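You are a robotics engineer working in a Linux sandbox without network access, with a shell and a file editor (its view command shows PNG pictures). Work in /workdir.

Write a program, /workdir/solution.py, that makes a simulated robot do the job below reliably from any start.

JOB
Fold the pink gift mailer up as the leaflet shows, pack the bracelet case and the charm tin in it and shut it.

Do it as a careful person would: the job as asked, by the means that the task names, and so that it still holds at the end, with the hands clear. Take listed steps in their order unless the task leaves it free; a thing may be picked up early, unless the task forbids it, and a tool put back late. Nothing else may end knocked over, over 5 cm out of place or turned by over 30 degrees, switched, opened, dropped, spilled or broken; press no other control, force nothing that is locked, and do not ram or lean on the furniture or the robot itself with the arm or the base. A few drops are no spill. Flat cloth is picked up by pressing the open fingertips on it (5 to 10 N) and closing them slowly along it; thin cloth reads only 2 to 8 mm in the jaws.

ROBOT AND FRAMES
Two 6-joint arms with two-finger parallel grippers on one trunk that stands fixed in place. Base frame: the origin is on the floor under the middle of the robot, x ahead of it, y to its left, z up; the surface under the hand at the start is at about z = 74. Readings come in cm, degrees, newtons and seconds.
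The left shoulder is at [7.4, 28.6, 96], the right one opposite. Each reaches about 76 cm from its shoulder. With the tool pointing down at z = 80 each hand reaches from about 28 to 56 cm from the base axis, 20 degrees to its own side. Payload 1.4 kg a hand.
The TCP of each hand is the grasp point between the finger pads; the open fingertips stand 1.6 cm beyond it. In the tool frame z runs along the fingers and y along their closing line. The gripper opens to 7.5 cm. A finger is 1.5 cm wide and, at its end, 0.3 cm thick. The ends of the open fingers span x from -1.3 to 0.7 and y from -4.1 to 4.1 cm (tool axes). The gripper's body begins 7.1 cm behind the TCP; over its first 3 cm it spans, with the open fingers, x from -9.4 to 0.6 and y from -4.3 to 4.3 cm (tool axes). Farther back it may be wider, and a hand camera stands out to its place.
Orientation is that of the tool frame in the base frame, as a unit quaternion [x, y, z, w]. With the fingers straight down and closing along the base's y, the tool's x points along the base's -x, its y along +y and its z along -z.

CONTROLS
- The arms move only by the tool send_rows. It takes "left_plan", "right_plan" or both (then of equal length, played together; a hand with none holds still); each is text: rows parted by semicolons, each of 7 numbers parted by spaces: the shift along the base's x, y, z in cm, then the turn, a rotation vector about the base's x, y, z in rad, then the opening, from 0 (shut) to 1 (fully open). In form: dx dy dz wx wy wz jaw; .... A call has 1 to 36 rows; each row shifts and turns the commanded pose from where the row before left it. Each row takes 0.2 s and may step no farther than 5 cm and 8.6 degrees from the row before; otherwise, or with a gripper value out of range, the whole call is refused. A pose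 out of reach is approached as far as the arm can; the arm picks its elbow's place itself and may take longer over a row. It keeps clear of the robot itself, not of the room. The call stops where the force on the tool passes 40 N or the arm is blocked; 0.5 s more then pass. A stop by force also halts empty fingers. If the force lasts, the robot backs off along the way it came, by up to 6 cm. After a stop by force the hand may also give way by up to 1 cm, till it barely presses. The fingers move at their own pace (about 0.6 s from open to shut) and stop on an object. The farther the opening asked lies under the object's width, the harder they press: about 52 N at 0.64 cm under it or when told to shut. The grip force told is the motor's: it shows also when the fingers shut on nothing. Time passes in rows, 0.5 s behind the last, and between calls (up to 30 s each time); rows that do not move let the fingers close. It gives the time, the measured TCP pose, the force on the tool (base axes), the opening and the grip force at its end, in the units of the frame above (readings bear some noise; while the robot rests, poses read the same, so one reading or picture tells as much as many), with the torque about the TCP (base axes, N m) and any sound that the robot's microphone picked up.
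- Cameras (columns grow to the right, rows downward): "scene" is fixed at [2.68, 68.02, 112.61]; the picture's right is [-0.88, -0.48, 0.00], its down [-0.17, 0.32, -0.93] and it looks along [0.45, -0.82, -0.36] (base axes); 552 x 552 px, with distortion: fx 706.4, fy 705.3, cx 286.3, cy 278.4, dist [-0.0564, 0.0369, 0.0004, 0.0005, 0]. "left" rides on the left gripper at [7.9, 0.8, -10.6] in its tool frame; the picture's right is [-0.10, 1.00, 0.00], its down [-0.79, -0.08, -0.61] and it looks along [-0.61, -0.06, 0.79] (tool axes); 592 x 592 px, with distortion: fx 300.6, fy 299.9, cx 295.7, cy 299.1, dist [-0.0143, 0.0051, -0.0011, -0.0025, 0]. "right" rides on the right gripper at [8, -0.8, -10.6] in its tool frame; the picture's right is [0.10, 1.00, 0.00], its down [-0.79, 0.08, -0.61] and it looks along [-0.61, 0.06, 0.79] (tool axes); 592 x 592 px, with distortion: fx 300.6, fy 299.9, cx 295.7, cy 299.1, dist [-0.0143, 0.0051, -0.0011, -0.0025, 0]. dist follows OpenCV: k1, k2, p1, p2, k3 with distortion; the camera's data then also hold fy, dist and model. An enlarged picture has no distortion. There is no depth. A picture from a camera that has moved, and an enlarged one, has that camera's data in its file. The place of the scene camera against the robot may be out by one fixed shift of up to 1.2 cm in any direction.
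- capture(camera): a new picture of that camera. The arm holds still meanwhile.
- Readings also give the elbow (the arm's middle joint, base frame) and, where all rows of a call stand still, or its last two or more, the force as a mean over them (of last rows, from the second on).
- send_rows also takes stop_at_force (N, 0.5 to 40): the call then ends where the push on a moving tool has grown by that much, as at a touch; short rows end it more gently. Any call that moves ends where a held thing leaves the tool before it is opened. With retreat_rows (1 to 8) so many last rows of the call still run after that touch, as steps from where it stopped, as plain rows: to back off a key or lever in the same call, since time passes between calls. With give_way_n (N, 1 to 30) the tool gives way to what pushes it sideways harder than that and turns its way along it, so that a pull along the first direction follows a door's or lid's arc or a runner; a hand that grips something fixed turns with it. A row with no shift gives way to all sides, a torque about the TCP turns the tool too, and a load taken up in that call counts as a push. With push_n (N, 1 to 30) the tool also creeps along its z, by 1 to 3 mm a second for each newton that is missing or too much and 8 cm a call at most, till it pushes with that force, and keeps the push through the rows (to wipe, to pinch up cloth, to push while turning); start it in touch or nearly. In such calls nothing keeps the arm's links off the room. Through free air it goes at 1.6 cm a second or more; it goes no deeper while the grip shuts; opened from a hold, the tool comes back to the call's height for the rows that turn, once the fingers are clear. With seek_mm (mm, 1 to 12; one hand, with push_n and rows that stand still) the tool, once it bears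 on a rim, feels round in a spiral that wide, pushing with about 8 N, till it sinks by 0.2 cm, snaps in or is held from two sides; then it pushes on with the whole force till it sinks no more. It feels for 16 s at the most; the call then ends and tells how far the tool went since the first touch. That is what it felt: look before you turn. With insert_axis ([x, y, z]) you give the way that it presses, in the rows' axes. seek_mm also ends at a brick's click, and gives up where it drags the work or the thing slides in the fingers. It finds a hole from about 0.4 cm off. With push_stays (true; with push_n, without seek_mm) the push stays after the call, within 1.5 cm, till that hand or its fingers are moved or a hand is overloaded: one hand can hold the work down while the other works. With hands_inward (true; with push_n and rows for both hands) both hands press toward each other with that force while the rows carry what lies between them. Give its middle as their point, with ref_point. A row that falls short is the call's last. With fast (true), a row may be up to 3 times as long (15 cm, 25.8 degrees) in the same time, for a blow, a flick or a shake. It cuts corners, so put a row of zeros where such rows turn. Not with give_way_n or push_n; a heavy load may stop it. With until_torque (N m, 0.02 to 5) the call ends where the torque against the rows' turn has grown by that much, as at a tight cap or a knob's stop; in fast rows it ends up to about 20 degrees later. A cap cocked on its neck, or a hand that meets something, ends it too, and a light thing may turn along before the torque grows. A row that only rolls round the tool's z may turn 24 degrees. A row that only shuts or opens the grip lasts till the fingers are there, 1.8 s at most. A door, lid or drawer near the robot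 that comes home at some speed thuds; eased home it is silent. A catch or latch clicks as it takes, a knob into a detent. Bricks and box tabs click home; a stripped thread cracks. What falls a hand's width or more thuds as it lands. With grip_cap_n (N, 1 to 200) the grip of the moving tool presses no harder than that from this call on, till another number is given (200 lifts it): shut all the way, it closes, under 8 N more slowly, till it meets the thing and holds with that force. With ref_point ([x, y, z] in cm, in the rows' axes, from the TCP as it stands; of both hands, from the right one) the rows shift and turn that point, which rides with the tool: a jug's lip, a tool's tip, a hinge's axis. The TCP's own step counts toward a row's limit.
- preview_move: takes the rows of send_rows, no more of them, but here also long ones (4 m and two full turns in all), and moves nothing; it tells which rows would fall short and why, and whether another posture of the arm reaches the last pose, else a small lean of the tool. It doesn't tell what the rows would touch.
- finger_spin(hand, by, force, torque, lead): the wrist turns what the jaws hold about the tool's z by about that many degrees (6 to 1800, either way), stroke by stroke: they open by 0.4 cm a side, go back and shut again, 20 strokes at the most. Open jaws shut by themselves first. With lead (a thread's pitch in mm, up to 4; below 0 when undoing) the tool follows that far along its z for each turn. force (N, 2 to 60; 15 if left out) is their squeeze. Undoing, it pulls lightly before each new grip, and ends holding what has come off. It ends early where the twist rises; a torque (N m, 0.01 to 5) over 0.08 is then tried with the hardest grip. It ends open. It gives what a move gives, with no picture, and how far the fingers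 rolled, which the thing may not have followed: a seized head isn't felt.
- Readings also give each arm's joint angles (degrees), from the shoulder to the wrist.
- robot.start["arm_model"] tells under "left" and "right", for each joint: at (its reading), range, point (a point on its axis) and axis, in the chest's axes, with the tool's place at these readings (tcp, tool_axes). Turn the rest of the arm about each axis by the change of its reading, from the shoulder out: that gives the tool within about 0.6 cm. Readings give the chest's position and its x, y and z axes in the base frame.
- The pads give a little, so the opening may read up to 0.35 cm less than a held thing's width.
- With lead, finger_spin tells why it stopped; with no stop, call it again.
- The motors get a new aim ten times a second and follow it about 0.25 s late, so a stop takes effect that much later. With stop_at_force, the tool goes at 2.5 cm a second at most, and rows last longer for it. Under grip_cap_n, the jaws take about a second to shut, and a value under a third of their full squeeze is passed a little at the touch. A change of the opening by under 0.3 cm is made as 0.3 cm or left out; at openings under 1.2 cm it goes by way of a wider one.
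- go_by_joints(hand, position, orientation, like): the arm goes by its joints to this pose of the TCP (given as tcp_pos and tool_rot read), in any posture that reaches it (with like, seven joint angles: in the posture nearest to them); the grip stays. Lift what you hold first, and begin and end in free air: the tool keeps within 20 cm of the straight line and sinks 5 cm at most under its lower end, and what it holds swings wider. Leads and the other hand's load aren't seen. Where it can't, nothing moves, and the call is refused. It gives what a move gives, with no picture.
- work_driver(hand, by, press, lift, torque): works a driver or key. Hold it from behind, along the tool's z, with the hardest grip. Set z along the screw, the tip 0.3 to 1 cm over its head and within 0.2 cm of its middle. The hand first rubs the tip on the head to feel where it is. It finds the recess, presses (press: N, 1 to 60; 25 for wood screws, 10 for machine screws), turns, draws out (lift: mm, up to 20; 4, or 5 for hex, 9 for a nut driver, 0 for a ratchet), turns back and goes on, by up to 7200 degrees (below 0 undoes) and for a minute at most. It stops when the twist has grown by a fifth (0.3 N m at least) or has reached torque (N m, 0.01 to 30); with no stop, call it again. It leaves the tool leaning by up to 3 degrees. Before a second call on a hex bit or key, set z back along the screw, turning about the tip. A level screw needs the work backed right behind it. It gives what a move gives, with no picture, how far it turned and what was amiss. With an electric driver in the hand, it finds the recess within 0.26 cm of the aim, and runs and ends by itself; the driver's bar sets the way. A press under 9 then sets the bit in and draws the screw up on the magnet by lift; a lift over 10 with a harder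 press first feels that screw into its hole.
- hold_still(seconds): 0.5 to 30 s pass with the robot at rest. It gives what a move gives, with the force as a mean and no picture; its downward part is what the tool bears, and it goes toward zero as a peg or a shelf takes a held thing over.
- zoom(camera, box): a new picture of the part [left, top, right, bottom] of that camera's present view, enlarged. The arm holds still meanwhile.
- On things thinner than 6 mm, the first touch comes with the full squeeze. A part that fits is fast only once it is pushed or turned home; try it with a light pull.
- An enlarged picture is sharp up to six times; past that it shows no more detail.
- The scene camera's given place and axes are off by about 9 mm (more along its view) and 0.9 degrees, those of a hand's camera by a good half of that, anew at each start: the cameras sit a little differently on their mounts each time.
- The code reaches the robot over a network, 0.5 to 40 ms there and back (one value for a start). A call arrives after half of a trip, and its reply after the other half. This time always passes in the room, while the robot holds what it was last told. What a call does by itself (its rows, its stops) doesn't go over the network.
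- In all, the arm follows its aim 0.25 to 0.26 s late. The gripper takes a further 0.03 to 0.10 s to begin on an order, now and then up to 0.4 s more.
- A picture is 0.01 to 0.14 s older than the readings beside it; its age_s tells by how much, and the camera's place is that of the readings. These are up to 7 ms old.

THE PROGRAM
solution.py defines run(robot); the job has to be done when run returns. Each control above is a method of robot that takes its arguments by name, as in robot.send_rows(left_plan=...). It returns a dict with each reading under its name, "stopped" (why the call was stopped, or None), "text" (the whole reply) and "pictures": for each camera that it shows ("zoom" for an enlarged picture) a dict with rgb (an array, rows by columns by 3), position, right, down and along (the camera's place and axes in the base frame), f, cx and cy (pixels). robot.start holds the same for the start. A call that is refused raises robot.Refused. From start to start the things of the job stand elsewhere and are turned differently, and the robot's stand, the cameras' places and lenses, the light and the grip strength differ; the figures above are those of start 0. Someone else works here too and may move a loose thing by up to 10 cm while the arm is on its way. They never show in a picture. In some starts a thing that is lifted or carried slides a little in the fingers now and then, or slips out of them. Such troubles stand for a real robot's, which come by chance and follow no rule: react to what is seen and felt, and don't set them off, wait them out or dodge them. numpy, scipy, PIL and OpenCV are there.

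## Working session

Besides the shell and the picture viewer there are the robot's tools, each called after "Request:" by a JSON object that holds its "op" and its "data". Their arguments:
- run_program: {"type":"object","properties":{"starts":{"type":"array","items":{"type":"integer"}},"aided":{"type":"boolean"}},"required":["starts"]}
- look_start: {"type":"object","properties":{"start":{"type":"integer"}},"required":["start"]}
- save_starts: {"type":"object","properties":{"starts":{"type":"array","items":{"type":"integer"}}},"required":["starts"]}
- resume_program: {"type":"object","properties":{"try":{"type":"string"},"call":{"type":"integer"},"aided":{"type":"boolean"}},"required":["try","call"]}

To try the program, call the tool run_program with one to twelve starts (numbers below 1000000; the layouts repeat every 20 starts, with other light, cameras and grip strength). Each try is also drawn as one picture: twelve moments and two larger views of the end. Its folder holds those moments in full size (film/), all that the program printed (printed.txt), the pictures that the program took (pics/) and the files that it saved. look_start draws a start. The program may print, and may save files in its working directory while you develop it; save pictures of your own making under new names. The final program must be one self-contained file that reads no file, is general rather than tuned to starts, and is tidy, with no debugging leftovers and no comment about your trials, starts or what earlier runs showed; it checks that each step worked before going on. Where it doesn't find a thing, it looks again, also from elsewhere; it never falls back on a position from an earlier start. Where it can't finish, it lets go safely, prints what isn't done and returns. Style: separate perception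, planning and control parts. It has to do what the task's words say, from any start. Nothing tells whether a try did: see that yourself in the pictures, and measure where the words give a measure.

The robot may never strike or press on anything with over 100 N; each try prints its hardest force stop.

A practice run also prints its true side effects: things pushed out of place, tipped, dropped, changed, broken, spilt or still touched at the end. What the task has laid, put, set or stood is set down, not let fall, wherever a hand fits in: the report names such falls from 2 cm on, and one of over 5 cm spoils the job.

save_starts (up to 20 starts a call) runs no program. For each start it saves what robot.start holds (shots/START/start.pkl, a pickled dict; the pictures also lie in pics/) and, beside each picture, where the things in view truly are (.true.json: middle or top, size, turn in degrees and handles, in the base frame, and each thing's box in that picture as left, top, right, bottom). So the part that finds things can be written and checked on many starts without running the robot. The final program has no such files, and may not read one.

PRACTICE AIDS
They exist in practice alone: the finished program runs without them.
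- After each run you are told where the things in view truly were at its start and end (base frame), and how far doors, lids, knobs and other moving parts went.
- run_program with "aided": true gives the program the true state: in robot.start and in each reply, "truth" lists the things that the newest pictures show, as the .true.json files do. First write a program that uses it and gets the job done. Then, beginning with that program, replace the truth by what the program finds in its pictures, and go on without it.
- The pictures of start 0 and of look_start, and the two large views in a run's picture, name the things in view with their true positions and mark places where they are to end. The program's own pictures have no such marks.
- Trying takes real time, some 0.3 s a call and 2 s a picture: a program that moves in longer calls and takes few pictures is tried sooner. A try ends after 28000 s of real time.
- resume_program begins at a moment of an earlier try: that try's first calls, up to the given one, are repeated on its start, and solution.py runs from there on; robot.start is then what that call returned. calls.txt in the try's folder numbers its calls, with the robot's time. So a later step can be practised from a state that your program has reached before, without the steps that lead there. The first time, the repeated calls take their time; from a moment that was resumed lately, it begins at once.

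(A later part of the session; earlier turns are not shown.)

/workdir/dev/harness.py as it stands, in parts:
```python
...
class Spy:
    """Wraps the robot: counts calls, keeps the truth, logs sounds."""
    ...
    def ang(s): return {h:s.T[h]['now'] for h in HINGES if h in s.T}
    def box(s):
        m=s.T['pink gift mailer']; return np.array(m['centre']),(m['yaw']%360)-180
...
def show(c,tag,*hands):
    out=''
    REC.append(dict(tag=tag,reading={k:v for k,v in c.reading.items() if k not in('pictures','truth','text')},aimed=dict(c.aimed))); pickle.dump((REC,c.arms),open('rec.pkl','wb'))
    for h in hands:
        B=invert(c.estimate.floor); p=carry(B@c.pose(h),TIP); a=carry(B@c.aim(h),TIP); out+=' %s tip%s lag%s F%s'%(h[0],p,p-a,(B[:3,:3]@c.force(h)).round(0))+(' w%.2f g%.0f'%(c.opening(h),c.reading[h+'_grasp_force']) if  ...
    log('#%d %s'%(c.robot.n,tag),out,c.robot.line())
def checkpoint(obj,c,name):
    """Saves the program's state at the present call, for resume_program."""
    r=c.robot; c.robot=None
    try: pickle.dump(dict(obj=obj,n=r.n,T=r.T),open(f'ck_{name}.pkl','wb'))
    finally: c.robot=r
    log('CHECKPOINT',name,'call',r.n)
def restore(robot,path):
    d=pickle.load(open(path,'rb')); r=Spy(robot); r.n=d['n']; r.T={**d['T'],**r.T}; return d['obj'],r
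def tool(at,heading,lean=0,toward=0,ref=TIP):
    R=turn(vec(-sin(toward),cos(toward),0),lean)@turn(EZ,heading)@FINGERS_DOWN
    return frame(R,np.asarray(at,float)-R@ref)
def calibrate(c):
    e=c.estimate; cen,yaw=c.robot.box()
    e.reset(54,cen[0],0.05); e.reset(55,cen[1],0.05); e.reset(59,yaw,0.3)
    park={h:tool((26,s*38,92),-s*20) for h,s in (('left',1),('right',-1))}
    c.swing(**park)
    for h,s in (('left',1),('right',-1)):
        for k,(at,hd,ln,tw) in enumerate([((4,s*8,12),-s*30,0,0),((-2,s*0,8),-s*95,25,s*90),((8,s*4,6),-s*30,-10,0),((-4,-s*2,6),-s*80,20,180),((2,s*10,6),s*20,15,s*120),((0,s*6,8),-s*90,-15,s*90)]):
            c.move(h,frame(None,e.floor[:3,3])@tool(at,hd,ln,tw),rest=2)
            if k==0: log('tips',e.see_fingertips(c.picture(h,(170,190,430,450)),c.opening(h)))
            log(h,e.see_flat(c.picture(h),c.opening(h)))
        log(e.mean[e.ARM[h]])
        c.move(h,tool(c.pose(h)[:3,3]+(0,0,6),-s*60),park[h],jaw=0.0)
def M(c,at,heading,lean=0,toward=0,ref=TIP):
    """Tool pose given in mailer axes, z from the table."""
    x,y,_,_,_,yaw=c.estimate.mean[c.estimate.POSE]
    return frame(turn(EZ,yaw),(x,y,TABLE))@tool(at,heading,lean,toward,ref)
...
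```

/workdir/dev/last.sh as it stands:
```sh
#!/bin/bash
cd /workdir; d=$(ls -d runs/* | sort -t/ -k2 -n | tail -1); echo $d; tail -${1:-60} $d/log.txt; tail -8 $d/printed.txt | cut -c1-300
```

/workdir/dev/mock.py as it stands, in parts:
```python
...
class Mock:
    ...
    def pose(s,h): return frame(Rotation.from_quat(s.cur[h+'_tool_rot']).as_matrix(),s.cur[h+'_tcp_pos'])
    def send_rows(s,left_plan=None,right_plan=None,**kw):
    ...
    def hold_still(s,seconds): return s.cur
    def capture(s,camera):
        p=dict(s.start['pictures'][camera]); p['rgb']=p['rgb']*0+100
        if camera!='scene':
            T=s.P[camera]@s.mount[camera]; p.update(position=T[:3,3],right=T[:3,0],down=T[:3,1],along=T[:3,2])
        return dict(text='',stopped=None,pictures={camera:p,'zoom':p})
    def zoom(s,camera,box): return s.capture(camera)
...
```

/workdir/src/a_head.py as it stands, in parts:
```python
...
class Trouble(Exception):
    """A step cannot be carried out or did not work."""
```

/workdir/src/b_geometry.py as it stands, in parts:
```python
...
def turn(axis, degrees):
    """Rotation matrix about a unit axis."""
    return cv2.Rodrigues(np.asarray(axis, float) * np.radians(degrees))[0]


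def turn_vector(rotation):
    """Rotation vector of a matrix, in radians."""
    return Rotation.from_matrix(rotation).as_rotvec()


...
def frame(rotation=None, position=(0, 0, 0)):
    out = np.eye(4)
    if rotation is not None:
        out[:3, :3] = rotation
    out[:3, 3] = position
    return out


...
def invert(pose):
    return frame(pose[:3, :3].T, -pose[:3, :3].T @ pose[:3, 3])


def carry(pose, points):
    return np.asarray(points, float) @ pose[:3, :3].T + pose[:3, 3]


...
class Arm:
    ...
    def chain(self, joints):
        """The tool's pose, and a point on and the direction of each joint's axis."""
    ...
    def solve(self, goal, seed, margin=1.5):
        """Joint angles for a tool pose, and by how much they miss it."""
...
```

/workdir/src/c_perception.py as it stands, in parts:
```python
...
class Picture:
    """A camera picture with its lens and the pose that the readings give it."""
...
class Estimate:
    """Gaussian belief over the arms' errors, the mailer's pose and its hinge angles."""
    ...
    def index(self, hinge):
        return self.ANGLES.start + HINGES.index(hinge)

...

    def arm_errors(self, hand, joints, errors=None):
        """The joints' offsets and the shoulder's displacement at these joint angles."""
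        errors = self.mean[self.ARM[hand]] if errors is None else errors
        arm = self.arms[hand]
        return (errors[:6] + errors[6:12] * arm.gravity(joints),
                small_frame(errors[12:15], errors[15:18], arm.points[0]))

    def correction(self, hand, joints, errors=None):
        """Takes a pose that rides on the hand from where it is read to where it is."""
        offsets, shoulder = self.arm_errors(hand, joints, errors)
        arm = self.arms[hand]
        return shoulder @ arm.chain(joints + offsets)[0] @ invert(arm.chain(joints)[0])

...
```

```bash
cd /workdir/dev; cat > stiff.py <<'EOF'
from harness import *
REC,arms=pickle.load(open(sys.argv[1],'rb'))
h=sys.argv[2]
for d in REC:
    R=d['reading']; q=np.array(R[h+'_joint angles'])[JOINTS]; pose,P,Ax=arms[h].chain(q); aim=arms[h].chain(d['aimed'][h])[0]
    F=np.array(R.get(h+'_mean force',R[h+'_force'])); T=np.array(R[h+'_ft_torque'])
    tau=(np.cross(Ax,(pose[:3,3]-P)/100)@F)
    print('%-10s'%d['tag'],'lag',(carry(pose,TIP)-carry(aim,TIP)).round(1),'F',F.round(0),'dq',(q-d['aimed'][h]).round(1),'JF',tau.round(1))
print(list(R))
EOF
python3 stiff.py $(ls -d ../runs/* | tail -1)/rec.pkl left
```

```text
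free       lag [-0.5  0.   0.3] F [1. 1. 1.] dq [ 0.  -0.5  0.1  1.4  0.1 -0.2] JF [-0.2 -0.3 -0.4 -0.2  0.2 -0.1]
0,0,-0.5   lag [-0.3  0.   0.6] F [ 0.  1. 25.] dq [ 0.1 -1.  -0.3  2.2  0.2 -0.1] JF [-0.3 -4.7 -2.3  1.3  0.2 -0. ]
0,0,-1     lag [-0.8  0.   0.8] F [ 1.  1. 33.] dq [ 0.  -1.2 -0.4  3.7  0.2 -0.1] JF [-0.1 -6.3 -3.   1.8  0.1  0. ]
0,0,-1.5   lag [0. 0. 0.] F [ 4. -1. 27.] dq [0. 0. 0. 0. 0. 0.] JF [ 0.3 -5.8 -3.8  0.7 -0.2  0.1]
1,0,-1.5   lag [0. 0. 0.] F [ 4. -0. 17.] dq [0. 0. 0. 0. 0. 0.] JF [ 0.1 -4.1 -3.1  0.2 -0.1  0. ]
2,0,-1.5   lag [0. 0. 0.] F [ 5.  1. 17.] dq [0. 0. 0. 0. 0. 0.] JF [-0.1 -4.2 -3.3  0.1  0.1 -0. ]
3,0,-1.5   lag [0. 0. 0.] F [ 2.  1. 40.] dq [0. 0. 0. 0. 0. 0.] JF [-0.1 -7.9 -3.2  3.   0.2  0. ]
1,0,-1.5   lag [0. 0. 0.] F [ 3. -1. 19.] dq [0. 0. 0. 0. 0. 0.] JF [ 0.2 -4.2 -2.6  0.8 -0.1  0.1]
-1,0,-1.5  lag [0. 0. 0.] F [ 2. -0. 19.] dq [0. 0. 0. 0. 0. 0.] JF [ 0.1 -4.1 -2.6  0.6 -0.   0. ]
-2,0,-1.5  lag [0. 0. 0.] F [ 1.  0. 20.] dq [0. 0. 0. 0. 0. 0.] JF [-0.  -4.  -2.2  0.9  0.1  0. ]
-3,0,-1.5  lag [0. 0. 0.] F [ 2. -1. 20.] dq [0. 0. 0. 0. 0. 0.] JF [ 0.2 -4.2 -2.8  0.4 -0.1  0. ]
0,0,-1.5   lag [0. 0. 0.] F [ 4.  0. 18.] dq [0. 0. 0. 0. 0. 0.] JF [ 0.  -4.1 -3.2  0.1  0.   0. ]
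0,1,-1.5   lag [0. 0. 0.] F [ 4.  0. 18.] dq [0. 0. 0. 0. 0. 0.] JF [ 0.  -4.3 -3.5 -0.  -0.1  0. ]
0,2,-1.5   lag [0. 0. 0.] F [ 3.  0. 18.] dq [0. 0. 0. 0. 0. 0.] JF [ 0.  -3.9 -2.6  0.5 -0.2  0.1]
0,3,-1.5   lag [0. 0. 0.] F [ 4.  0. 19.] dq [0. 0. 0. 0. 0. 0.] JF [ 0.  -4.4 -3.1  0.3 -0.3  0.1]
0,1,-1.5   lag [0. 0. 0.] F [ 1. -2. 21.] dq [0. 0. 0. 0. 0. 0.] JF [ 0.4 -4.  -2.   1.1 -0.5  0.2]
0,-1,-1.5  lag [0. 0. 0.] F [ 4. -0. 18.] dq [0. 0. 0. 0. 0. 0.] JF [ 0.2 -4.2 -3.2  0.1 -0.1  0. ]
0,-2,-1.5  lag [0. 0. 0.] F [ 2. -1. 19.] dq [0. 0. 0. 0. 0. 0.] JF [ 0.3 -4.  -2.5  0.6 -0.   0. ]
0,-3,-1.5  lag [0. 0. 0.] F [ 2. -2. 19.] dq [0. 0. 0. 0. 0. 0.] JF [ 0.4 -4.  -2.6  0.6  0.  -0. ]
0,0,-1.5   lag [0. 0. 0.] F [ 1.  0. 21.] dq [0. 0. 0. 0. 0. 0.] JF [-0.  -4.1 -2.1  1.1  0.2 -0. ]
free       lag [-0.6  0.3  0.1] F [-0.  1.  3.] dq [ 0.3 -1.3  2.4 -1.4  1.4  0.9] JF [-0.3 -0.9 -0.3  0.2  0.2  0. ]
0,0,-0.5   lag [-0.4  0.4  0.5] F [-5. -0. 13.] dq [ 0.4 -1.7  2.2 -1.1  1.9  0.8] JF [ 0.  -3.8 -0.6  1.2  0.5  0.2]
0,0,-1     lag [-0.5  0.4  0.9] F [-5. -2. 21.] dq [ 0.5 -2.2  2.  -0.2  2.2  0.8] JF [ 0.8 -7.  -2.2  1.3  0.5  0.2]
0,0,-1.5   lag [-0.6  0.5  1.3] F [-3. -4. 29.] dq [ 0.6 -2.5  1.7  0.8  2.7  1. ] JF [  1.5 -10.1  -4.1   1.1   0.7   0.2]
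1,0,-1.5   lag [-1.5  0.5  1.4] F [-5. -5. 29.] dq [ 0.7 -2.5  1.9  2.6  2.7  1.2] JF [ 1.8 -9.9 -3.4  1.8  0.5  0.3]
2,0,-1.5   lag [-2.4  0.5  1.4] F [-7. -5. 29.] dq [ 0.8 -2.5  2.1  4.3  2.7  1.4] JF [ 2.1 -9.6 -2.8  2.2  0.3  0.4]
3,0,-1.5   lag [-3.3  0.5  1.4] F [-8. -5. 27.] dq [ 0.8 -2.5  2.4  6.   2.5  1.7] JF [ 2.1 -8.6 -1.8  2.9  0.2  0.5]
1,0,-1.5   lag [-1.5  0.5  1.3] F [-2. -4. 29.] dq [ 0.7 -2.4  1.8  2.7  2.6  1.5] JF [  1.5 -10.5  -4.5   1.1   0.7   0.2]
-1,0,-1.5  lag [0.2 0.5 1.2] F [-0. -3. 28.] dq [ 0.7 -2.2  1.6 -0.9  3.2  1.2] JF [  1.3 -10.3  -5.3   0.1   0.8   0. ]
-2,0,-1.5  lag [1.2 0.5 1.2] F [ 1. -3. 26.] dq [ 0.6 -2.2  1.5 -3.   3.4  1. ] JF [ 1.2 -9.7 -5.4 -0.3  0.8 -0.1]
-3,0,-1.5  lag [2.  0.5 1.2] F [ 1. -2. 24.] dq [ 0.7 -2.2  1.5 -4.9  3.7  0.6] JF [ 0.9 -9.1 -5.3 -0.6  0.9 -0.1]
0,0,-1.5   lag [-0.5  0.5  1.3] F [-4. -6. 29.] dq [ 0.9 -2.5  1.8  0.5  3.4  1.1] JF [ 2.2 -9.9 -3.9  1.1  0.4  0.2]
0,1,-1.5   lag [-0.7 -0.3  1.2] F [-3. -8. 30.] dq [ 1.  -2.5  1.7  0.8  1.1  1.5] JF [  3.  -10.5  -4.6   0.9  -0.    0.2]
0,2,-1.5   lag [-0.8 -1.1  1. ] F [ -3. -12.  30.] dq [ 1.3 -2.5  1.6  1.1 -0.9  2. ] JF [  4.5 -10.5  -4.6   0.8  -0.9   0.2]
0,3,-1.5   lag [-0.9 -2.1  0.9] F [ -4. -14.  32.] dq [ 1.4 -2.5  1.7  1.2 -3.4  2.2] JF [  5.4 -11.   -4.5   1.2  -1.5   0.2]
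0,1,-1.5   lag [-0.6 -0.4  1.1] F [-3. -6. 29.] dq [ 0.9 -2.5  1.7  0.9  0.6  1.1] JF [  2.3 -10.3  -4.5   0.8   0.2   0.2]
0,-1,-1.5  lag [-0.5  1.4  1.3] F [-4. -1. 27.] dq [ 0.5 -2.2  1.7  0.8  5.2  0.6] JF [ 0.2 -9.  -3.4  1.3  1.3  0.2]
0,-2,-1.5  lag [-0.4  2.1  1.4] F [-4.  3. 22.] dq [ 0.4 -2.1  2.   0.5  7.2  0.4] JF [-1.1 -7.3 -2.3  1.4  1.7  0.2]
0,-3,-1.5  lag [-0.4  2.9  1.5] F [-4.  6. 19.] dq [ 0.1 -2.   2.4  0.2  9.2  0.1] JF [-2.5 -6.  -1.4  1.5  2.1  0.2]
0,0,-1.5   lag [-0.6  0.5  1.3] F [-3. -6. 28.] dq [ 1.  -2.5  1.9  0.5  3.6  1.6] JF [  2.3 -10.1  -4.4   0.8   0.4   0.2]
['stopped', 't', 'left_tcp_pos', 'left_tool_rot', 'left_force', 'left_mean force', 'left_ft_torque', 'left_grip_width', 'left_grasp_force', 'left_joint angles', 'left_elbow', 'right_tcp_pos', 'right_tool_rot', 'right_force', 'right_mean force', 'right_ft_torque', 'right_grip_width', 'right_grasp_force', 'right_joint angles', 'right_elbow', "left joints allow a turn about the tool's z of", 'chest position', 'chest axes', 'stops so far']
```

```bash
cd /workdir; cat > src/d_control.py <<'EOF'

# =============================================================================
# Control
# =============================================================================

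JAW = 7.5
SERVO_GIVE = 1 / vec(5.2, 5.2, 5.2, 0.35, 0.35, 0.35)    # degrees per N m


class Station:
    """A place on a hand's way: the true pose, the opening, and the force exerted at the tool point ref."""

    def __init__(self, pose, jaw=None, push=(0, 0, 0), ref=TIP):
        self.pose, self.jaw, self.push, self.ref = pose, jaw, np.asarray(push, float), np.asarray(ref, float)

    @property
    def point(self):
        return carry(self.pose, self.ref)

    def shifted(self, shift, jaw=None):
        return Station(frame(None, shift) @ self.pose, self.jaw if jaw is None else jaw, ref=self.ref)

    def toward(self, other, share):
        rotation = turn(np.degrees(turn_vector(other.pose[:3, :3] @ self.pose[:3, :3].T)), share) @ self.pose[:3, :3]
        ref = (1 - share) * self.ref + share * other.ref
        point = (1 - share) * self.point + share * other.point
        return Station(frame(rotation, point - rotation @ ref), (1 - share) * self.jaw + share * other.jaw,
                       (1 - share) * self.push + share * other.push, ref)


class Control:
    """Moves the hands to true poses, by way of the estimate of the arms' errors."""

    def __init__(self, robot):
        self.robot = robot
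        self.reading = robot.start
        chest = np.array(robot.start["chest position"], float)
        self.arms = {h: Arm(robot.start["arm_model"][h], chest) for h in HANDS}
        self.estimate = Estimate(self.arms)
        self.sent, self.aimed, self.station = {}, {}, {}
        for hand in HANDS:
            self.rebase(hand, min(JAW, round(self.opening(hand), 1)))

    # ---- readings

    def read_pose(self, hand):
        return frame(Rotation.from_quat(self.reading[hand + "_tool_rot"]).as_matrix(),
                     self.reading[hand + "_tcp_pos"])

    def joints(self, hand):
        return np.array(self.reading[hand + "_joint angles"], float)[JOINTS]

    def opening(self, hand):
        return self.reading[hand + "_grip_width"]

    def force(self, hand):
        return np.array(self.reading.get(hand + "_mean force", self.reading[hand + "_force"]), float)

    def pose(self, hand):
        """Where the tool truly is."""
        return self.estimate.correction(hand, self.joints(hand)) @ self.read_pose(hand)

    def picture(self, camera, box=None):
        if box is None:
            data = self.robot.capture(camera=camera)["pictures"][camera]
        else:
            data = self.robot.zoom(camera=camera, box=[int(v) for v in box])["pictures"]["zoom"]
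        if camera == "scene":
            return Picture(data, camera)
        return Picture(data, camera, self.joints(camera), self.read_pose(camera))

    # ---- from stations to rows

    def rebase(self, hand, jaw):
        """Takes the place where the hand stands as the place where it is told to be."""
        self.sent[hand], self.aimed[hand] = self.read_pose(hand), self.joints(hand)
        self.station[hand] = Station(self.pose(hand), jaw)

    def joints_for(self, hand, station, seed):
        """The joint aims that bring the tool to a station with its force, and the miss."""
        arm = self.arms[hand]
        for _ in range(3):
            offsets, shoulder = self.estimate.arm_errors(hand, seed)
            goal = invert(shoulder) @ station.pose
            true, _ = arm.solve(goal, seed + offsets, margin=-8)
            seed, change = true - offsets, np.abs(true - offsets - seed).max()
            if change < 4:
                break
        pose, points, axes = arm.chain(true)
        torque = np.cross(axes, carry(pose, station.ref) - points) @ station.push / 100
        joints = seed + torque * (SERVO_GIVE + self.estimate.sag(hand))
        allowed = np.clip(joints, arm.limits[:, 0] + 1.5, arm.limits[:, 1] - 1.5)
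        reached = arm.chain(true + allowed - joints)[0]
        miss = np.r_[goal[:3, 3] - reached[:3, 3], 15 * turn_vector(goal[:3, :3] @ reached[:3, :3].T)]
        return allowed, np.linalg.norm(miss)

    def rows(self, hand, stations, step):
        """Stations and joint aims, row by row, along straight lines."""
        out, last, joints = [], self.station[hand], self.aimed[hand]
        for station in stations:
            station = Station(station.pose, last.jaw if station.jaw is None else station.jaw, station.push, station.ref)
            way = np.linalg.norm(carry(last.pose, station.ref) - station.point)
            angle = np.degrees(np.linalg.norm(turn_vector(station.pose[:3, :3] @ last.pose[:3, :3].T)))
            push = np.linalg.norm(station.push - last.push)
            count = int(np.ceil(max(way / step, angle / min(7.0, 2 + 3 * step), push / 8, 1e-6)))
            for k in range(1, count + 1):
                between = last.toward(station, k / count)
                joints, miss = self.joints_for(hand, between, joints)
                if miss > 0.3:
                    raise Trouble(f"the {hand} hand cannot reach along its path")
                out.append((between, joints))
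            last = station
        return out

    def play(self, paths, **options):
        """Sends rows for one or both hands; tells why they stopped, if they did."""
        length = max(len(path) for path in paths.values())
        for first in range(0, length, 36):
            plans = {}
            for hand, path in paths.items():
                text = []
                for k in range(first, min(first + 36, length)):
                    self.station[hand], self.aimed[hand] = path[min(k, len(path) - 1)]
                    pose, last = self.arms[hand].chain(self.aimed[hand])[0], self.sent[hand]
                    row = [*(pose[:3, 3] - last[:3, 3]), *turn_vector(pose[:3, :3] @ last[:3, :3].T),
                           np.clip(self.station[hand].jaw / JAW, 0, 1)]
                    text.append(" ".join(f"{v:.5f}" for v in row))
                    self.sent[hand] = pose
                plans[hand + "_plan"] = "; ".join(text)
            self.reading = self.robot.send_rows(**plans, **options)
            fault = self.reading["stopped"] or next((k for k in self.reading if "out of reach" in k), None)
            if fault:
                for hand in paths:
                    self.rebase(hand, self.station[hand].jaw)
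                return fault
        return None

    def move(self, hand, *stations, step=3.0, rest=0, **options):
        path = self.rows(hand, stations, step)
        return self.play({hand: path + path[-1:] * rest}, **options)

    def swing(self, **stations):
        """Takes hands through free air by their joints."""
        paths = {}
        for hand, station in stations.items():
            start = self.aimed[hand]
            goal, miss = self.joints_for(hand, station, start)
            if miss > 0.3:
                raise Trouble(f"the {hand} hand cannot reach its place")
            station = Station(station.pose, self.station[hand].jaw if station.jaw is None else station.jaw, ref=station.ref)
            count = int(np.ceil(max((np.abs(goal - start) / (3, 3, 4, 5, 5, 5)).max(), 1)))
            paths[hand] = [(station, start + (goal - start) * k / count) for k in range(1, count + 1)]
        return self.play(paths)

    def grip(self, hand, jaw, rows=5, **options):
        now = self.station[hand]
        return self.play({hand: [(Station(now.pose, jaw, now.push, now.ref), self.aimed[hand])] * rows}, **options)
EOF
python3 - <<'EOF'
s=open('/workdir/src/c_perception.py').read()
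s=s.replace('''    def arm_errors(self''','''    def sag(self, hand):
        """How far each link bends beyond its motor, degrees per N m."""
        return np.maximum(self.mean[self.ARM[hand]][6:12], 0)

    def arm_errors(self''')
open('/workdir/src/c_perception.py','w').write(s)
s=open('/workdir/dev/harness.py').read()
s=s.replace("p=carry(B@c.pose(h),TIP); a=carry(B@c.aim(h),TIP);","st=c.station[h]; p=carry(B@c.pose(h),st.ref); a=carry(B,st.point);")
s=s.replace("def restore(robot,path):\n    d=pickle.load(open(path,'rb')); r=Spy(robot); r.n=d['n']; r.T={**d['T'],**r.T}; return d['obj'],r",
"""def restore(robot,path):
    d=pickle.load(open(path,'rb')); r=Spy(robot); r.n=d['n']; r.T={**d['T'],**r.T}; o=d['obj']; c=getattr(o,'control',o); c.robot=r
    if not hasattr(c,'station'): c.station={h:Station(c.estimate.correction(h,c.aimed[h])@c.sent[h],c.jaw[h]*7.5) for h in HANDS}
    return o,r""")
s=s[:s.index('def calibrate')]+'''def M(c,at,heading,lean=0,toward=0,ref=TIP,jaw=None,push=(0,0,0)):
    """Station given in mailer axes, z from the table."""
    x,y,_,_,_,yaw=c.estimate.mean[c.estimate.POSE]
    return Station(frame(turn(EZ,yaw),(x,y,TABLE))@tool(at,heading,lean,toward,ref),jaw,turn(EZ,yaw)@np.array(push,float),ref)
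def sync(c):
    cen,yaw=c.robot.box(); e=c.estimate; e.mean[54:56]=cen[:2]; e.mean[59]=yaw
def both(c,step=3.0,rest=0,**kw):
    opts={k:kw.pop(k) for k in list(kw) if k not in HANDS}
    paths={h:c.rows(h,ps,step) for h,ps in kw.items()}
    return c.play({h:p+p[-1:]*rest for h,p in paths.items()},**opts)
'''
open('/workdir/dev/harness.py','w').write(s)
EOF
cat > solution.py <<'EOF'
import sys,re; sys.path.insert(0,'/workdir/dev')
from harness import *
def run(robot):
    c,r=restore(robot,'/workdir/runs/008_start14/ck_cal.pkl'); e=c.estimate
    c.picture('scene'); h='left'
    def G(rho,w,P,jaw,a=0.5,z=0):
        return M(c,(8.65-a,5.5,0.3+z),-90,rho,180,ref=vec(0.15,-w/2-0.12,1.6),jaw=jaw,push=(0,0,-P))
    def go(seq,tag,**kw): c.move(h,*[G(*s) for s in seq],step=0.7,**kw); show(c,tag,h)
    c.swing(right=M(c,(4,-16,6),70,35,-90),left=G(3,6.6,0,6.6,z=3)); c.picture('right'); c.picture('scene')
    go([(-3,6.6,0,6.6,0.5,1),(-3,6.6,26,6.6)],'down')
    go([(-3,6.3,26,5.3)]*3+[(4,6.1,26,5.3),(12,6.1,26,5.3)],'12',grip_cap_n=14)
    for k in (20,26,32,38): go([(k,6.0,26,5.3)],'%d'%k)
    go([(36,6.3,15,7.0),(36,7,12,7.0),(0,7,12,7.0)],'regrip'); c.picture('right')
    p0=r.ang()['far side']; 
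    if p0<4: return
    def W(phi,rho): return 5.73*cos(phi-rho)+0.15*sin(phi-rho)+0.38*cos(rho)
    go([(0,W(p0,0),22,W(p0,0)-0.7)]*3+[(k,W(p0+k,k),22,W(p0+k,k)-0.7) for k in range(5,36,5)],'stick',grip_cap_n=12)
    for phis in ((55,60,65),(70,75,80),(85,90)):
        go([(28,W(p,28),18,W(p,28)-0.3) for p in phis],'slide%d'%phis[-1])
    c.picture('right'); c.picture('scene')
    for rho,hold in ((10,0),(10,20),(20,0),(20,20),(30,0)):
        if rho==10 and not hold: go([(20,2,10,2),(15,1.2,10,1.2),(10,0.5,10,0),(10,0.5,10,0)],'shut')
        else: go([(rho-10,2,10,1.5),(rho-5,1,10,0),(rho,0.5,10,0),(rho,0.5,10,0)],'shut%d'%rho)
        if hold: r.hold_still(seconds=hold); show(c,'held')
        go([(rho-5,1.5,10,2.5),(rho-10,3,10,4),(rho-15,4,10,4),(rho-15,4,10,4)],'open')
    r.hold_still(seconds=30); show(c,'wait'); c.picture('scene')
EOF
python3 dev/mock.py 14 /workdir/runs/008_start14/ck_cal.pkl
```

```text
mock ok
```

Request:
{"op": "resume_program", "data": {"try": "008_start14", "call": 29, "aided": true}}

```text
start 14: the program ran to its end; ended at 168 s after 32 calls; force stops 0; side effects: gift mailer left side is still touched; picture: runs/018_start14/film.png
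truly, at the start (base frame, cm): pink gift mailer middle [38.2, 3.9, 74.1], turned 177.0 degrees; bracelet case middle [41.8, -40.7, 74.9], turned 24.0 degrees; pink gift mailer inside top [38.2, 3.7, 74.3], turned 177.0 degrees; charm tin middle [38.3, 33.7, 74.8], turned -66.0 degrees; pink gift mailer wall top middle [38.8, 17.6, 74.1], turned to -0.0 degrees (shut 90.0, open 0.0); pink gift mailer front wall middle [38.7, 14.4, 74.1], turned to -0.0 degrees (shut 90.0, open 0.0); pink gift mailer inner wall middle [38.9, 20.7, 74.1], turned to -0.0 degrees (shut 90.0, open 0.0); pink gift mailer right front ear middle [27.2, 14.6, 74.1], turned to -0.0 degrees (shut 90.0, open 0.0); pink gift mailer left front ear middle [50.1, 13.6, 74.1], turned to -0.0 degrees (shut 90.0, open 0.0); pink gift mailer right lid wing middle [26.8, -16.5, 74.1], turned to 0.0 degrees (shut 90.0, open 0.0); pink gift mailer right side middle [26.7, 4.4, 74.1], turned to -0.0 degrees (shut 90.0, open 0.0); pink gift mailer lid middle [37.2, -16.6, 74.1], turned to 0.0 degrees (shut 90.0, open 0.0); pink gift mailer right back ear middle [26.2, -5.9, 74.1], turned to 0.0 degrees (shut 90.0, open 0.0); pink gift mailer back wall middle [37.7, -6.7, 74.1], turned to -0.0 degrees (shut 90.0, open 0.0); pink gift mailer lid flap middle [36.8, -26.2, 74.1], turned to 0.0 degrees (shut 90.0, open 0.0); pink gift mailer left side middle [49.7, 3.3, 74.1], turned to -0.0 degrees (shut 90.0, open 0.0)
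truly, at the end (base frame, cm): pink gift mailer middle [36.8, 4.4, 74.2], turned 176.0 degrees; bracelet case middle [41.8, -40.7, 74.9], turned 24.0 degrees; pink gift mailer inside top [36.8, 4.3, 74.3], turned 176.0 degrees; charm tin middle [38.3, 33.7, 74.8], turned -66.0 degrees; pink gift mailer left front ear middle [48.7, 13.9, 75.5], turned to 0.0 degrees (shut 90.0, open 0.0); pink gift mailer left side middle [48.0, 3.7, 75.5], turned to 27.7 degrees (shut 90.0, open 0.0); pink gift mailer left lid wing middle [45.8, -17.1, 74.2], turned to 0.6 degrees (shut 90.0, open 0.0); pink gift mailer lid middle [35.4, -16.1, 74.2], turned to -0.0 degrees (shut 90.0, open 0.0); pink gift mailer left back ear middle [47.3, -6.6, 75.5], turned to -0.0 degrees (shut 90.0, open 0.0); pink gift mailer back wall middle [36.1, -6.1, 74.2], turned to 0.0 degrees (shut 90.0, open 0.0); pink gift mailer front wall middle [37.6, 14.9, 74.2], turned to 0.3 degrees (shut 90.0, open 0.0); pink gift mailer wall top middle [37.8, 18.1, 74.2], turned to -0.0 degrees (shut 90.0, open 0.0); pink gift mailer lid flap middle [34.8, -25.6, 74.2], turned to -0.0 degrees (shut 90.0, open 0.0); pink gift mailer inner wall middle [38.0, 21.2, 74.2], turned to -0.0 degrees (shut 90.0, open 0.0); pink gift mailer right lid wing middle [25.1, -15.7, 74.2], turned to -0.0 degrees (shut 90.0, open 0.0); pink gift mailer right back ear middle [24.7, -5.0, 74.2], turned to -0.0 degrees (shut 90.0, open 0.0)
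truly, parts that move: pink gift mailer wall top turns from 90 (shut) to 0 (open) degrees: -0 at the start, -0 to -0 on the way, -0 at the end; pink gift mailer front wall turns from 90 (shut) to 0 (open) degrees: -0 at the start, -0 to 0.3 on the way, 0.3 at the end; pink gift mailer inner wall turns from 90 (shut) to 0 (open) degrees: -0 at the start, -0 to -0 on the way, -0 at the end; pink gift mailer right front ear turns from 90 (shut) to 0 (open) degrees: -0 at the start, -0 to -0 on the way, -0 at the end; pink gift mailer left front ear turns from 90 (shut) to 0 (open) degrees: -0 at the start, -0 to 0.1 on the way, 0 at the end; pink gift mailer right lid wing turns from 90 (shut) to 0 (open) degrees: 0 at the start, 0 to 0 on the way, -0 at the end; pink gift mailer right side turns from 90 (shut) to 0 (open) degrees: -0 at the start, -0 to -0 on the way, -0 at the end; pink gift mailer lid turns from 90 (shut) to 0 (open) degrees: 0 at the start, 0 to 0 on the way, -0 at the end
```

```bash
cd /workdir; dev/last.sh
```

```text
runs/018_start14
#34 down  l tip[ 8.25  5.28 -0.39] lag[ 0.1  -0.22 -0.54] F[ 3. -2. 30.] w6.60 g0 box 38.2 3.9 74.2 y-3 t0 | 
#35 12  l tip[ 7.68  5.32 -0.56] lag[-0.47 -0.18 -0.71] F[ 0. -0. 29.] w5.65 g12 box 38.2 3.9 74.1 y-3 t0 | fS=15
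#36 20  l tip[ 7.69  5.41 -0.58] lag[-0.46 -0.09 -0.73] F[ 2. -2. 28.] w5.47 g10 box 38.2 3.9 74.2 y-3 t0 | fS=23
#37 26  l tip[ 7.54  5.48 -0.72] lag[-0.61 -0.02 -0.87] F[-0. -2. 28.] w5.47 g8 box 38.2 3.9 74.1 y-3 t0 | fS=29
#38 32  l tip[ 7.56  5.47 -0.71] lag[-0.59 -0.03 -0.86] F[-0. -0. 25.] w5.40 g5 box 38.2 3.9 74.1 y-3 t0 | fS=35
#39 38  l tip[ 7.55  5.52 -0.78] lag[-0.6   0.02 -0.93] F[-1. -0. 25.] w5.38 g3 box 38.2 3.9 74.1 y-3 t0 | fS=40
#40 regrip  l tip[ 8.79  5.33 -0.01] lag[ 0.64 -0.17 -0.16] F[-2.  0. 14.] w6.95 g0 box 38.2 3.9 74.2 y-3 t0 | fS=12
#42 stick  l tip[ 7.73  5.56 -0.54] lag[-0.42  0.06 -0.69] F[ 0. -0. 23.] w5.35 g4 box 38.3 3.9 74.1 y-3 t0 | fS=43
#43 slide65  l tip[ 8.45  5.58 -0.06] lag[ 0.3   0.08 -0.21] F[ 2. -2. 19.] w5.30 g10 box 38.3 3.9 74.1 y-3 t0 | fS=38
#44 slide80  l tip[8.74 5.5  0.15] lag[ 0.59 -0.    0.  ] F[ 1. -1. 19.] w5.30 g10 box 38.3 3.9 74.1 y-3 t0 | fS=39
#45 slide90  l tip[8.92 5.46 0.25] lag[ 0.77 -0.04  0.1 ] F[ 1. -0. 20.] w5.30 g11 box 38.3 3.9 74.1 y-3 t0 | fS=40
#48 shut  l tip[10.36  5.24  0.7 ] lag[ 2.21 -0.26  0.55] F[-1.  2. 12.] w5.25 g9 box 38.0 3.9 74.2 y-3 t0 | fS=23
#49 open  l tip[ 9.24  5.38 -0.02] lag[ 1.09 -0.12 -0.17] F[-6.  3. 13.] w5.28 g10 box 38.0 3.9 74.5 y-3 t2 | B=1 fS=6
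#50 shut10  l tip[9.44 5.44 0.54] lag[ 1.29 -0.06  0.39] F[ 2.  1. 16.] w5.28 g9 box 36.8 4.4 74.2 y-4 t0 | fS=19
#51 held  box 36.8 4.4 74.2 y-4 t0 | fS=19
#52 open  l tip[8.44 5.55 0.05] lag[ 0.29  0.05 -0.1 ] F[ 6. -3. 14.] w4.83 g8 box 36.9 4.3 74.2 y-3 t0 | fS=10
#53 shut20  l tip[9.15 5.52 0.93] lag[1.   0.02 0.78] F[-0. -1. 22.] w4.80 g8 box 36.8 4.4 74.2 y-4 t0 | fS=36
#54 open  l tip[8.24 5.62 0.23] lag[0.09 0.12 0.08] F[-6.  2. 13.] w4.83 g8 box 36.8 4.4 74.2 y-4 t0 | fS=19
#55 shut20  l tip[9.21 5.53 0.93] lag[1.06 0.03 0.78] F[ 1.  1. 22.] w4.83 g8 box 36.8 4.4 74.2 y-4 t0 | fS=36
#56 held  box 36.8 4.4 74.2 y-4 t0 | fS=36
#57 open  l tip[8.24 5.62 0.22] lag[0.09 0.12 0.07] F[-4.  1. 15.] w4.83 g9 box 36.8 4.4 74.2 y-4 t0 | fS=19
#58 shut30  l tip[8.94 5.83 1.22] lag[0.79 0.33 1.07] F[-4.  0. 27.] w4.83 g9 box 36.8 4.4 74.1 y-4 t0 | fS=46
#59 open  l tip[8.08 5.66 0.35] lag[-0.07  0.16  0.2 ] F[-5.  1. 17.] w4.83 g9 box 36.8 4.4 74.2 y-4 t0 | fS=28
#60 wait  box 36.8 4.4 74.2 y-4 t0 | fS=28
```

```bash
cd /workdir; cat > solution.py <<'EOF'
import sys,re; sys.path.insert(0,'/workdir/dev')
from harness import *
def run(robot):
    c,r=restore(robot,'/workdir/runs/008_start14/ck_cal.pkl'); e=c.estimate
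    c.picture('scene'); h='left'; R=5.73
    def G(rho,w,P,jaw,a,z=0):
        return M(c,(8.65-a,5.5,0.3+z),-90,rho,180,ref=vec(0.15,-w/2-0.12,1.6),jaw=jaw,push=(0,0,-P))
    def go(seq,tag,**kw): c.move(h,*[G(*s) for s in seq],step=0.8,**kw); show(c,tag,h)
    c.swing(right=M(c,(4,-16,6),70,35,-90),left=G(3,6.6,0,6.6,1,z=3)); c.picture('right'); c.picture('scene')
    for cyc,(P,S) in enumerate(((24,12),(20,9),(20,9))):
        sync(c); p0=r.ang()['far side']; a=min(2.5,6.9-R*cos(p0)); r0=-3
        I=vec(-a+0.12,0.15); E=lambda p:R*vec(cos(p),sin(p))+0.15*vec(sin(p),-cos(p))
        v=E(p0)-I; hh=v@vec(-sin(r0),cos(r0))
        go([(r0,7.5,0,7.5,a,1),(r0,7.5,P,7.5,a)],'down')
        seq=[]
        for p in np.arange(p0,100,4):
            v=E(p)-I; d=np.linalg.norm(v); w=np.sqrt(d*d-hh*hh); rho=np.degrees(np.arctan2(v[1],v[0])-np.arctan2(hh,w))
            if rho>36: break
            seq+=[(rho,w,P,w-0.8,a)]*(1 if seq else 4)
        go(seq,'to %.0f w%.1f'%(p-4,seq[-1][1]),grip_cap_n=S)
        go([(seq[-1][0],seq[-1][1],P,7.5,a),(seq[-1][0]-5,7.5,10,7.5,a),(5,7.5,5,7.5,a),(3,7.5,0,7.5,a,1)],'free')
    c.picture('right'); c.picture('scene')
    p0=r.ang()['far side']
    if p0<50: return
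    for rho,hold in ((0,0),(10,0),(10,20),(20,0),(20,20),(30,0),(30,5)):
        sync(c); p0=r.ang()['far side']; w=R*cos(p0)+1.5
        go([(0,w,0,w,0.8,1),(0,w,0,w,0.8,0.7),(0,w/2,0,w/2,0.5,0.7),(0,0.3,0,0,0.27,0.7),(0,0.3,0,0,0.27,0.7),(rho,0.3,0,0,0.27+0.85*sin(rho),0.7),(rho,0.3,0,0,0.27+0.85*sin(rho),0.7)],'face%d'%rho,grip_cap_n=15)
        if hold: r.hold_still(seconds=hold); show(c,'held%d'%hold)
        go([(max(rho-8,0),2.5,0,3,0.8,0.7),(0,5,0,5,1.5,0.7),(0,5,0,5,1.5,0.7)],'open')
    r.hold_still(seconds=30); show(c,'wait'); c.picture('scene')
EOF
python3 dev/mock.py 14 /workdir/runs/008_start14/ck_cal.pkl
```

```text
mock ok
```

Request:
{"op": "resume_program", "data": {"try": "008_start14", "call": 29, "aided": true}}

```text
start 14: the program ran to its end; ended at 82 s after 15 calls; force stops 0; side effects: none; picture: runs/019_start14/film.png
truly, at the start (base frame, cm): pink gift mailer middle [38.2, 3.9, 74.1], turned 177.0 degrees; bracelet case middle [41.8, -40.7, 74.9], turned 24.0 degrees; pink gift mailer inside top [38.2, 3.7, 74.3], turned 177.0 degrees; charm tin middle [38.3, 33.7, 74.8], turned -66.0 degrees; pink gift mailer wall top middle [38.8, 17.6, 74.1], turned to -0.0 degrees (shut 90.0, open 0.0); pink gift mailer front wall middle [38.7, 14.4, 74.1], turned to -0.0 degrees (shut 90.0, open 0.0); pink gift mailer inner wall middle [38.9, 20.7, 74.1], turned to -0.0 degrees (shut 90.0, open 0.0); pink gift mailer right front ear middle [27.2, 14.6, 74.1], turned to -0.0 degrees (shut 90.0, open 0.0); pink gift mailer left front ear middle [50.1, 13.6, 74.1], turned to -0.0 degrees (shut 90.0, open 0.0); pink gift mailer right lid wing middle [26.8, -16.5, 74.1], turned to 0.0 degrees (shut 90.0, open 0.0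); pink gift mailer right side middle [26.7, 4.4, 74.1], turned to -0.0 degrees (shut 90.0, open 0.0); pink gift mailer lid middle [37.2, -16.6, 74.1], turned to 0.0 degrees (shut 90.0, open 0.0); pink gift mailer right back ear middle [26.2, -5.9, 74.1], turned to 0.0 degrees (shut 90.0, open 0.0); pink gift mailer back wall middle [37.7, -6.7, 74.1], turned to -0.0 degrees (shut 90.0, open 0.0); pink gift mailer lid flap middle [36.8, -26.2, 74.1], turned to 0.0 degrees (shut 90.0, open 0.0); pink gift mailer left side middle [49.7, 3.3, 74.1], turned to -0.0 degrees (shut 90.0, open 0.0)
truly, at the end (base frame, cm): pink gift mailer middle [37.9, 3.8, 74.1], turned 177.0 degrees; bracelet case middle [41.8, -40.7, 74.9], turned 24.0 degrees; pink gift mailer inside top [37.9, 3.7, 74.3], turned 177.0 degrees; charm tin middle [38.3, 33.7, 74.8], turned -66.0 degrees; pink gift mailer left front ear middle [49.5, 13.6, 75.6], turned to 0.0 degrees (shut 90.0, open 0.0); pink gift mailer left side middle [49.1, 3.3, 75.6], turned to 29.5 degrees (shut 90.0, open 0.0); pink gift mailer lid middle [37.0, -16.7, 74.2], turned to -0.0 degrees (shut 90.0, open 0.0); pink gift mailer left lid wing middle [47.4, -17.5, 74.2], turned to 0.0 degrees (shut 90.0, open 0.0); pink gift mailer back wall middle [37.5, -6.7, 74.2], turned to 0.0 degrees (shut 90.0, open 0.0); pink gift mailer left back ear middle [48.6, -6.9, 75.6], turned to 0.0 degrees (shut 90.0, open 0.0); pink gift mailer front wall middle [38.4, 14.4, 74.2], turned to 0.2 degrees (shut 90.0, open 0.0); pink gift mailer wall top middle [38.6, 17.5, 74.2], turned to -0.0 degrees (shut 90.0, open 0.0); pink gift mailer lid flap middle [36.6, -26.2, 74.2], turned to 0.0 degrees (shut 90.0, open 0.0); pink gift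 mailer inner wall middle [38.7, 20.7, 74.2], turned to -0.0 degrees (shut 90.0, open 0.0); pink gift mailer right lid wing middle [26.6, -16.5, 74.2], turned to -0.0 degrees (shut 90.0, open 0.0); pink gift mailer right back ear middle [26.0, -5.9, 74.2], turned to -0.0 degrees (shut 90.0, open 0.0)
truly, parts that move: pink gift mailer wall top turns from 90 (shut) to 0 (open) degrees: -0 at the start, -0 to -0 on the way, -0 at the end; pink gift mailer front wall turns from 90 (shut) to 0 (open) degrees: -0 at the start, -0 to 0.2 on the way, 0.2 at the end; pink gift mailer inner wall turns from 90 (shut) to 0 (open) degrees: -0 at the start, -0 to -0 on the way, -0 at the end; pink gift mailer right front ear turns from 90 (shut) to 0 (open) degrees: -0 at the start, -0 to -0 on the way, -0 at the end; pink gift mailer left front ear turns from 90 (shut) to 0 (open) degrees: -0 at the start, -0 to -0 on the way, 0 at the end; pink gift mailer right lid wing turns from 90 (shut) to 0 (open) degrees: 0 at the start, 0 to 0 on the way, -0 at the end; pink gift mailer right side turns from 90 (shut) to 0 (open) degrees: -0 at the start, -0 to -0 on the way, -0 at the end; pink gift mailer lid turns from 90 (shut) to 0 (open) degrees: 0 at the start, 0 to 0 on the way, -0 at the end
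```

```bash
cd /workdir; dev/last.sh
```

```text
runs/019_start14
#34 down  l tip[ 7.65  5.28 -0.29] lag[ 0.17 -0.22 -0.44] F[-4. -0. 28.] w7.47 g0 box 38.2 3.9 74.1 y-3 t0 | 
#35 to 44 w6.5  l tip[ 7.02  5.56 -0.55] lag[-0.46  0.06 -0.7 ] F[-3.  1. 25.] w5.85 g4 box 38.2 3.9 74.1 y-3 t0 | fS=42
#36 free  l tip[7.76 5.26 1.25] lag[ 0.28 -0.24  0.1 ] F[-9.  4.  1.] w7.45 g0 box 38.2 3.9 74.1 y-3 t0 | fS=15
#37 down  l tip[ 7.61  5.11 -0.17] lag[ 0.33 -0.39 -0.32] F[-4.  0. 22.] w7.45 g0 box 38.2 3.9 74.1 y-3 t0 | fS=15
#38 to 59 w6.2  l tip[ 7.2   5.24 -0.42] lag[-0.07 -0.26 -0.57] F[ 2. -2. 18.] w5.35 g4 box 38.1 3.9 74.1 y-3 t0 | fS=54
#39 free  l tip[7.61 5.27 1.29] lag[ 0.33 -0.23  0.14] F[-10.   4.   2.] w7.45 g0 box 38.1 3.9 74.2 y-3 t0 | fS=22
#40 down  l tip[ 7.35  5.16 -0.18] lag[ 0.3  -0.34 -0.33] F[ 4. -3. 24.] w7.45 g0 box 38.1 3.9 74.1 y-3 t0 | fS=22
#41 to 70 w5.9  l tip[ 6.91  5.3  -0.46] lag[-0.15 -0.2  -0.61] F[ 1. -1. 20.] w5.20 g2 box 37.9 3.8 74.1 y-3 t0 | fS=65
#42 free  l tip[7.43 5.31 1.26] lag[ 0.38 -0.19  0.11] F[-9.  4.  2.] w7.50 g0 box 37.9 3.8 74.1 y-3 t0 | fS=30
```

```bash
cd /workdir; cat > solution.py <<'EOF'
import sys,re; sys.path.insert(0,'/workdir/dev')
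from harness import *
def run(robot):
    c,r=restore(robot,'/workdir/runs/008_start14/ck_cal.pkl'); e=c.estimate
    c.picture('scene'); h='left'; R=5.73
    def G(rho,w,P,jaw,a,z=0):
        return M(c,(8.65-a,5.5,0.3+z),-90,rho,180,ref=vec(0.15,-w/2-0.12,1.6),jaw=jaw,push=(0,0,-P))
    def go(seq,tag,**kw): c.move(h,*[G(*s) for s in seq],step=0.8,**kw); show(c,tag,h)
    c.swing(right=M(c,(4,-16,6),70,35,-90),left=G(3,6.6,0,6.6,1,z=3)); c.picture('right'); c.picture('scene')
    for cyc,(P,S) in enumerate(((24,12),)):
        sync(c); p0=r.ang()['far side']; a=min(2.5,6.9-R*cos(p0)); r0=-3
        I=vec(-a+0.12,0.15); E=lambda p:R*vec(cos(p),sin(p))+0.15*vec(sin(p),-cos(p))
        v=E(p0)-I; hh=v@vec(-sin(r0),cos(r0))
        go([(r0,7.5,0,7.5,a,1),(r0,7.5,P,7.5,a)],'down')
        seq=[]
        for p in np.arange(p0,100,4):
            v=E(p)-I; d=np.linalg.norm(v); w=np.sqrt(d*d-hh*hh); rho=np.degrees(np.arctan2(v[1],v[0])-np.arctan2(hh,w))
            if rho>36: break
            seq+=[(rho,w,P,w-0.8,a)]*(1 if seq else 4)
        go(seq,'to %.0f w%.1f'%(p-4,seq[-1][1]),grip_cap_n=S)
        go([(seq[-1][0],seq[-1][1],P,7.5,a),(seq[-1][0]-5,7.5,10,7.5,a),(5,7.5,5,7.5,a),(3,7.5,0,7.5,a,3)],'free')
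    sync(c)
    L=lambda x,z,f=(0,0,0):M(c,(x,6,z),-90,22,95,jaw=0,push=f)
    c.move(h,L(12,5),L(15.3,3),L(15.3,0.5),grip_cap_n=200)
    H=lambda z,P=0:M(c,(0,-6,z),70,25,-100,push=(0,0,-P))
    c.move('right',H(1.5),H(0.45),H(0.45,22)); show(c,'hold','right')
    c.move(h,L(14.6,0.5),*[L(8.65+R*cos(p)+0.45,R*sin(p)-1.0,(-5*(1-p/100),0,2)) for p in (15,25,35,45,55)],step=0.6); show(c,'55',h)
    Q=lambda a,f=0:L(8.65+4.8*cos(a)+0.4*sin(a),0.15+4.8*sin(a)-0.4*cos(a),(-f*sin(a),0,f*cos(a)))
    checkpoint(c,c,'side55')
    for phi,hold in ((90,0),(90,10),(90,30),(120,0),(120,10),(150,0),(150,10),(170,0)):
        c.move(h,*[Q(a,3) for a in range(70,phi+1,10)],step=1.5); show(c,'push%d'%phi,h)
        if hold: r.hold_still(seconds=hold); show(c,'held%d'%hold)
        c.move(h,*[Q(a) for a in range(phi,min(phi-70,60),-10)],step=1.5); show(c,'rel')
        if hold==30 or phi==170: r.hold_still(seconds=30); show(c,'wait30')
    c.picture('scene')
EOF
python3 dev/mock.py 14 /workdir/runs/008_start14/ck_cal.pkl
```

```text
mock ok
```

Request:
{"op": "resume_program", "data": {"try": "008_start14", "call": 29, "aided": true}}

```text
start 14: the program ran to its end; ended at 229 s after 33 calls; force stops 0; side effects: gift mailer is still touched; picture: runs/020_start14/film.png
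truly, at the start (base frame, cm): pink gift mailer middle [38.2, 3.9, 74.1], turned 177.0 degrees; bracelet case middle [41.8, -40.7, 74.9], turned 24.0 degrees; pink gift mailer inside top [38.2, 3.7, 74.3], turned 177.0 degrees; charm tin middle [38.3, 33.7, 74.8], turned -66.0 degrees; pink gift mailer wall top middle [38.8, 17.6, 74.1], turned to -0.0 degrees (shut 90.0, open 0.0); pink gift mailer front wall middle [38.7, 14.4, 74.1], turned to -0.0 degrees (shut 90.0, open 0.0); pink gift mailer inner wall middle [38.9, 20.7, 74.1], turned to -0.0 degrees (shut 90.0, open 0.0); pink gift mailer right front ear middle [27.2, 14.6, 74.1], turned to -0.0 degrees (shut 90.0, open 0.0); pink gift mailer left front ear middle [50.1, 13.6, 74.1], turned to -0.0 degrees (shut 90.0, open 0.0); pink gift mailer right lid wing middle [26.8, -16.5, 74.1], turned to 0.0 degrees (shut 90.0, open 0.0); pink gift mailer right side middle [26.7, 4.4, 74.1], turned to -0.0 degrees (shut 90.0, open 0.0); pink gift mailer lid middle [37.2, -16.6, 74.1], turned to 0.0 degrees (shut 90.0, open 0.0); pink gift mailer right back ear middle [26.2, -5.9, 74.1], turned to 0.0 degrees (shut 90.0, open 0.0); pink gift mailer back wall middle [37.7, -6.7, 74.1], turned to -0.0 degrees (shut 90.0, open 0.0); pink gift mailer lid flap middle [36.8, -26.2, 74.1], turned to 0.0 degrees (shut 90.0, open 0.0); pink gift mailer left side middle [49.7, 3.3, 74.1], turned to -0.0 degrees (shut 90.0, open 0.0)
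truly, at the end (base frame, cm): pink gift mailer middle [38.0, 3.9, 74.1], turned 178.0 degrees; bracelet case middle [41.8, -40.7, 74.9], turned 24.0 degrees; pink gift mailer inside top [38.0, 3.8, 74.3], turned 178.0 degrees; charm tin middle [38.3, 33.7, 74.8], turned -66.0 degrees; pink gift mailer back wall middle [37.6, -6.6, 74.2], turned to 0.3 degrees (shut 90.0, open 0.0); pink gift mailer left front ear middle [47.5, 13.9, 77.0], turned to -1.2 degrees (shut 90.0, open 0.0); pink gift mailer left side middle [47.1, 3.6, 77.0], turned to 81.5 degrees (shut 90.0, open 0.0); pink gift mailer left back ear middle [46.8, -6.6, 76.9], turned to -1.2 degrees (shut 90.0, open 0.0); pink gift mailer right back ear middle [26.2, -5.9, 74.2], turned to 0.9 degrees (shut 90.0, open 0.0); pink gift mailer right side middle [26.5, 4.3, 74.2], turned to 0.1 degrees (shut 90.0, open 0.0); pink gift mailer front wall middle [38.3, 14.4, 74.2], turned to 0.1 degrees (shut 90.0, open 0.0); pink gift mailer lid middle [37.3, -16.6, 74.2], turned to -0.4 degrees (shut 90.0, open 0.0); pink gift mailer wall top middle [38.5, 17.6, 74.2], turned to -0.0 degrees (shut 90.0, open 0.0); pink gift mailer inner wall middle [38.6, 20.8, 74.2], turned to -0.0 degrees (shut 90.0, open 0.0); pink gift mailer right lid wing middle [26.9, -16.6, 74.2], turned to -0.0 degrees (shut 90.0, open 0.0); pink gift mailer left lid wing middle [47.7, -17.3, 74.2], turned to 0.0 degrees (shut 90.0, open 0.0)
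truly, parts that move: pink gift mailer wall top turns from 90 (shut) to 0 (open) degrees: -0 at the start, -0 to -0 on the way, -0 at the end; pink gift mailer front wall turns from 90 (shut) to 0 (open) degrees: -0 at the start, -0 to 0.2 on the way, 0.1 at the end; pink gift mailer inner wall turns from 90 (shut) to 0 (open) degrees: -0 at the start, -0 to -0 on the way, -0 at the end; pink gift mailer right front ear turns from 90 (shut) to 0 (open) degrees: -0 at the start, -0 to -0 on the way, -0 at the end; pink gift mailer left front ear turns from 90 (shut) to 0 (open) degrees: -0 at the start, -6.3 to 0.1 on the way, -1.2 at the end; pink gift mailer right lid wing turns from 90 (shut) to 0 (open) degrees: 0 at the start, 0 to 0 on the way, -0 at the end; pink gift mailer right side turns from 90 (shut) to 0 (open) degrees: -0 at the start, -0 to 0.1 on the way, 0.1 at the end; pink gift mailer lid turns from 90 (shut) to 0 (open) degrees: 0 at the start, -0.4 to 0 on the way, -0.4 at the end
```

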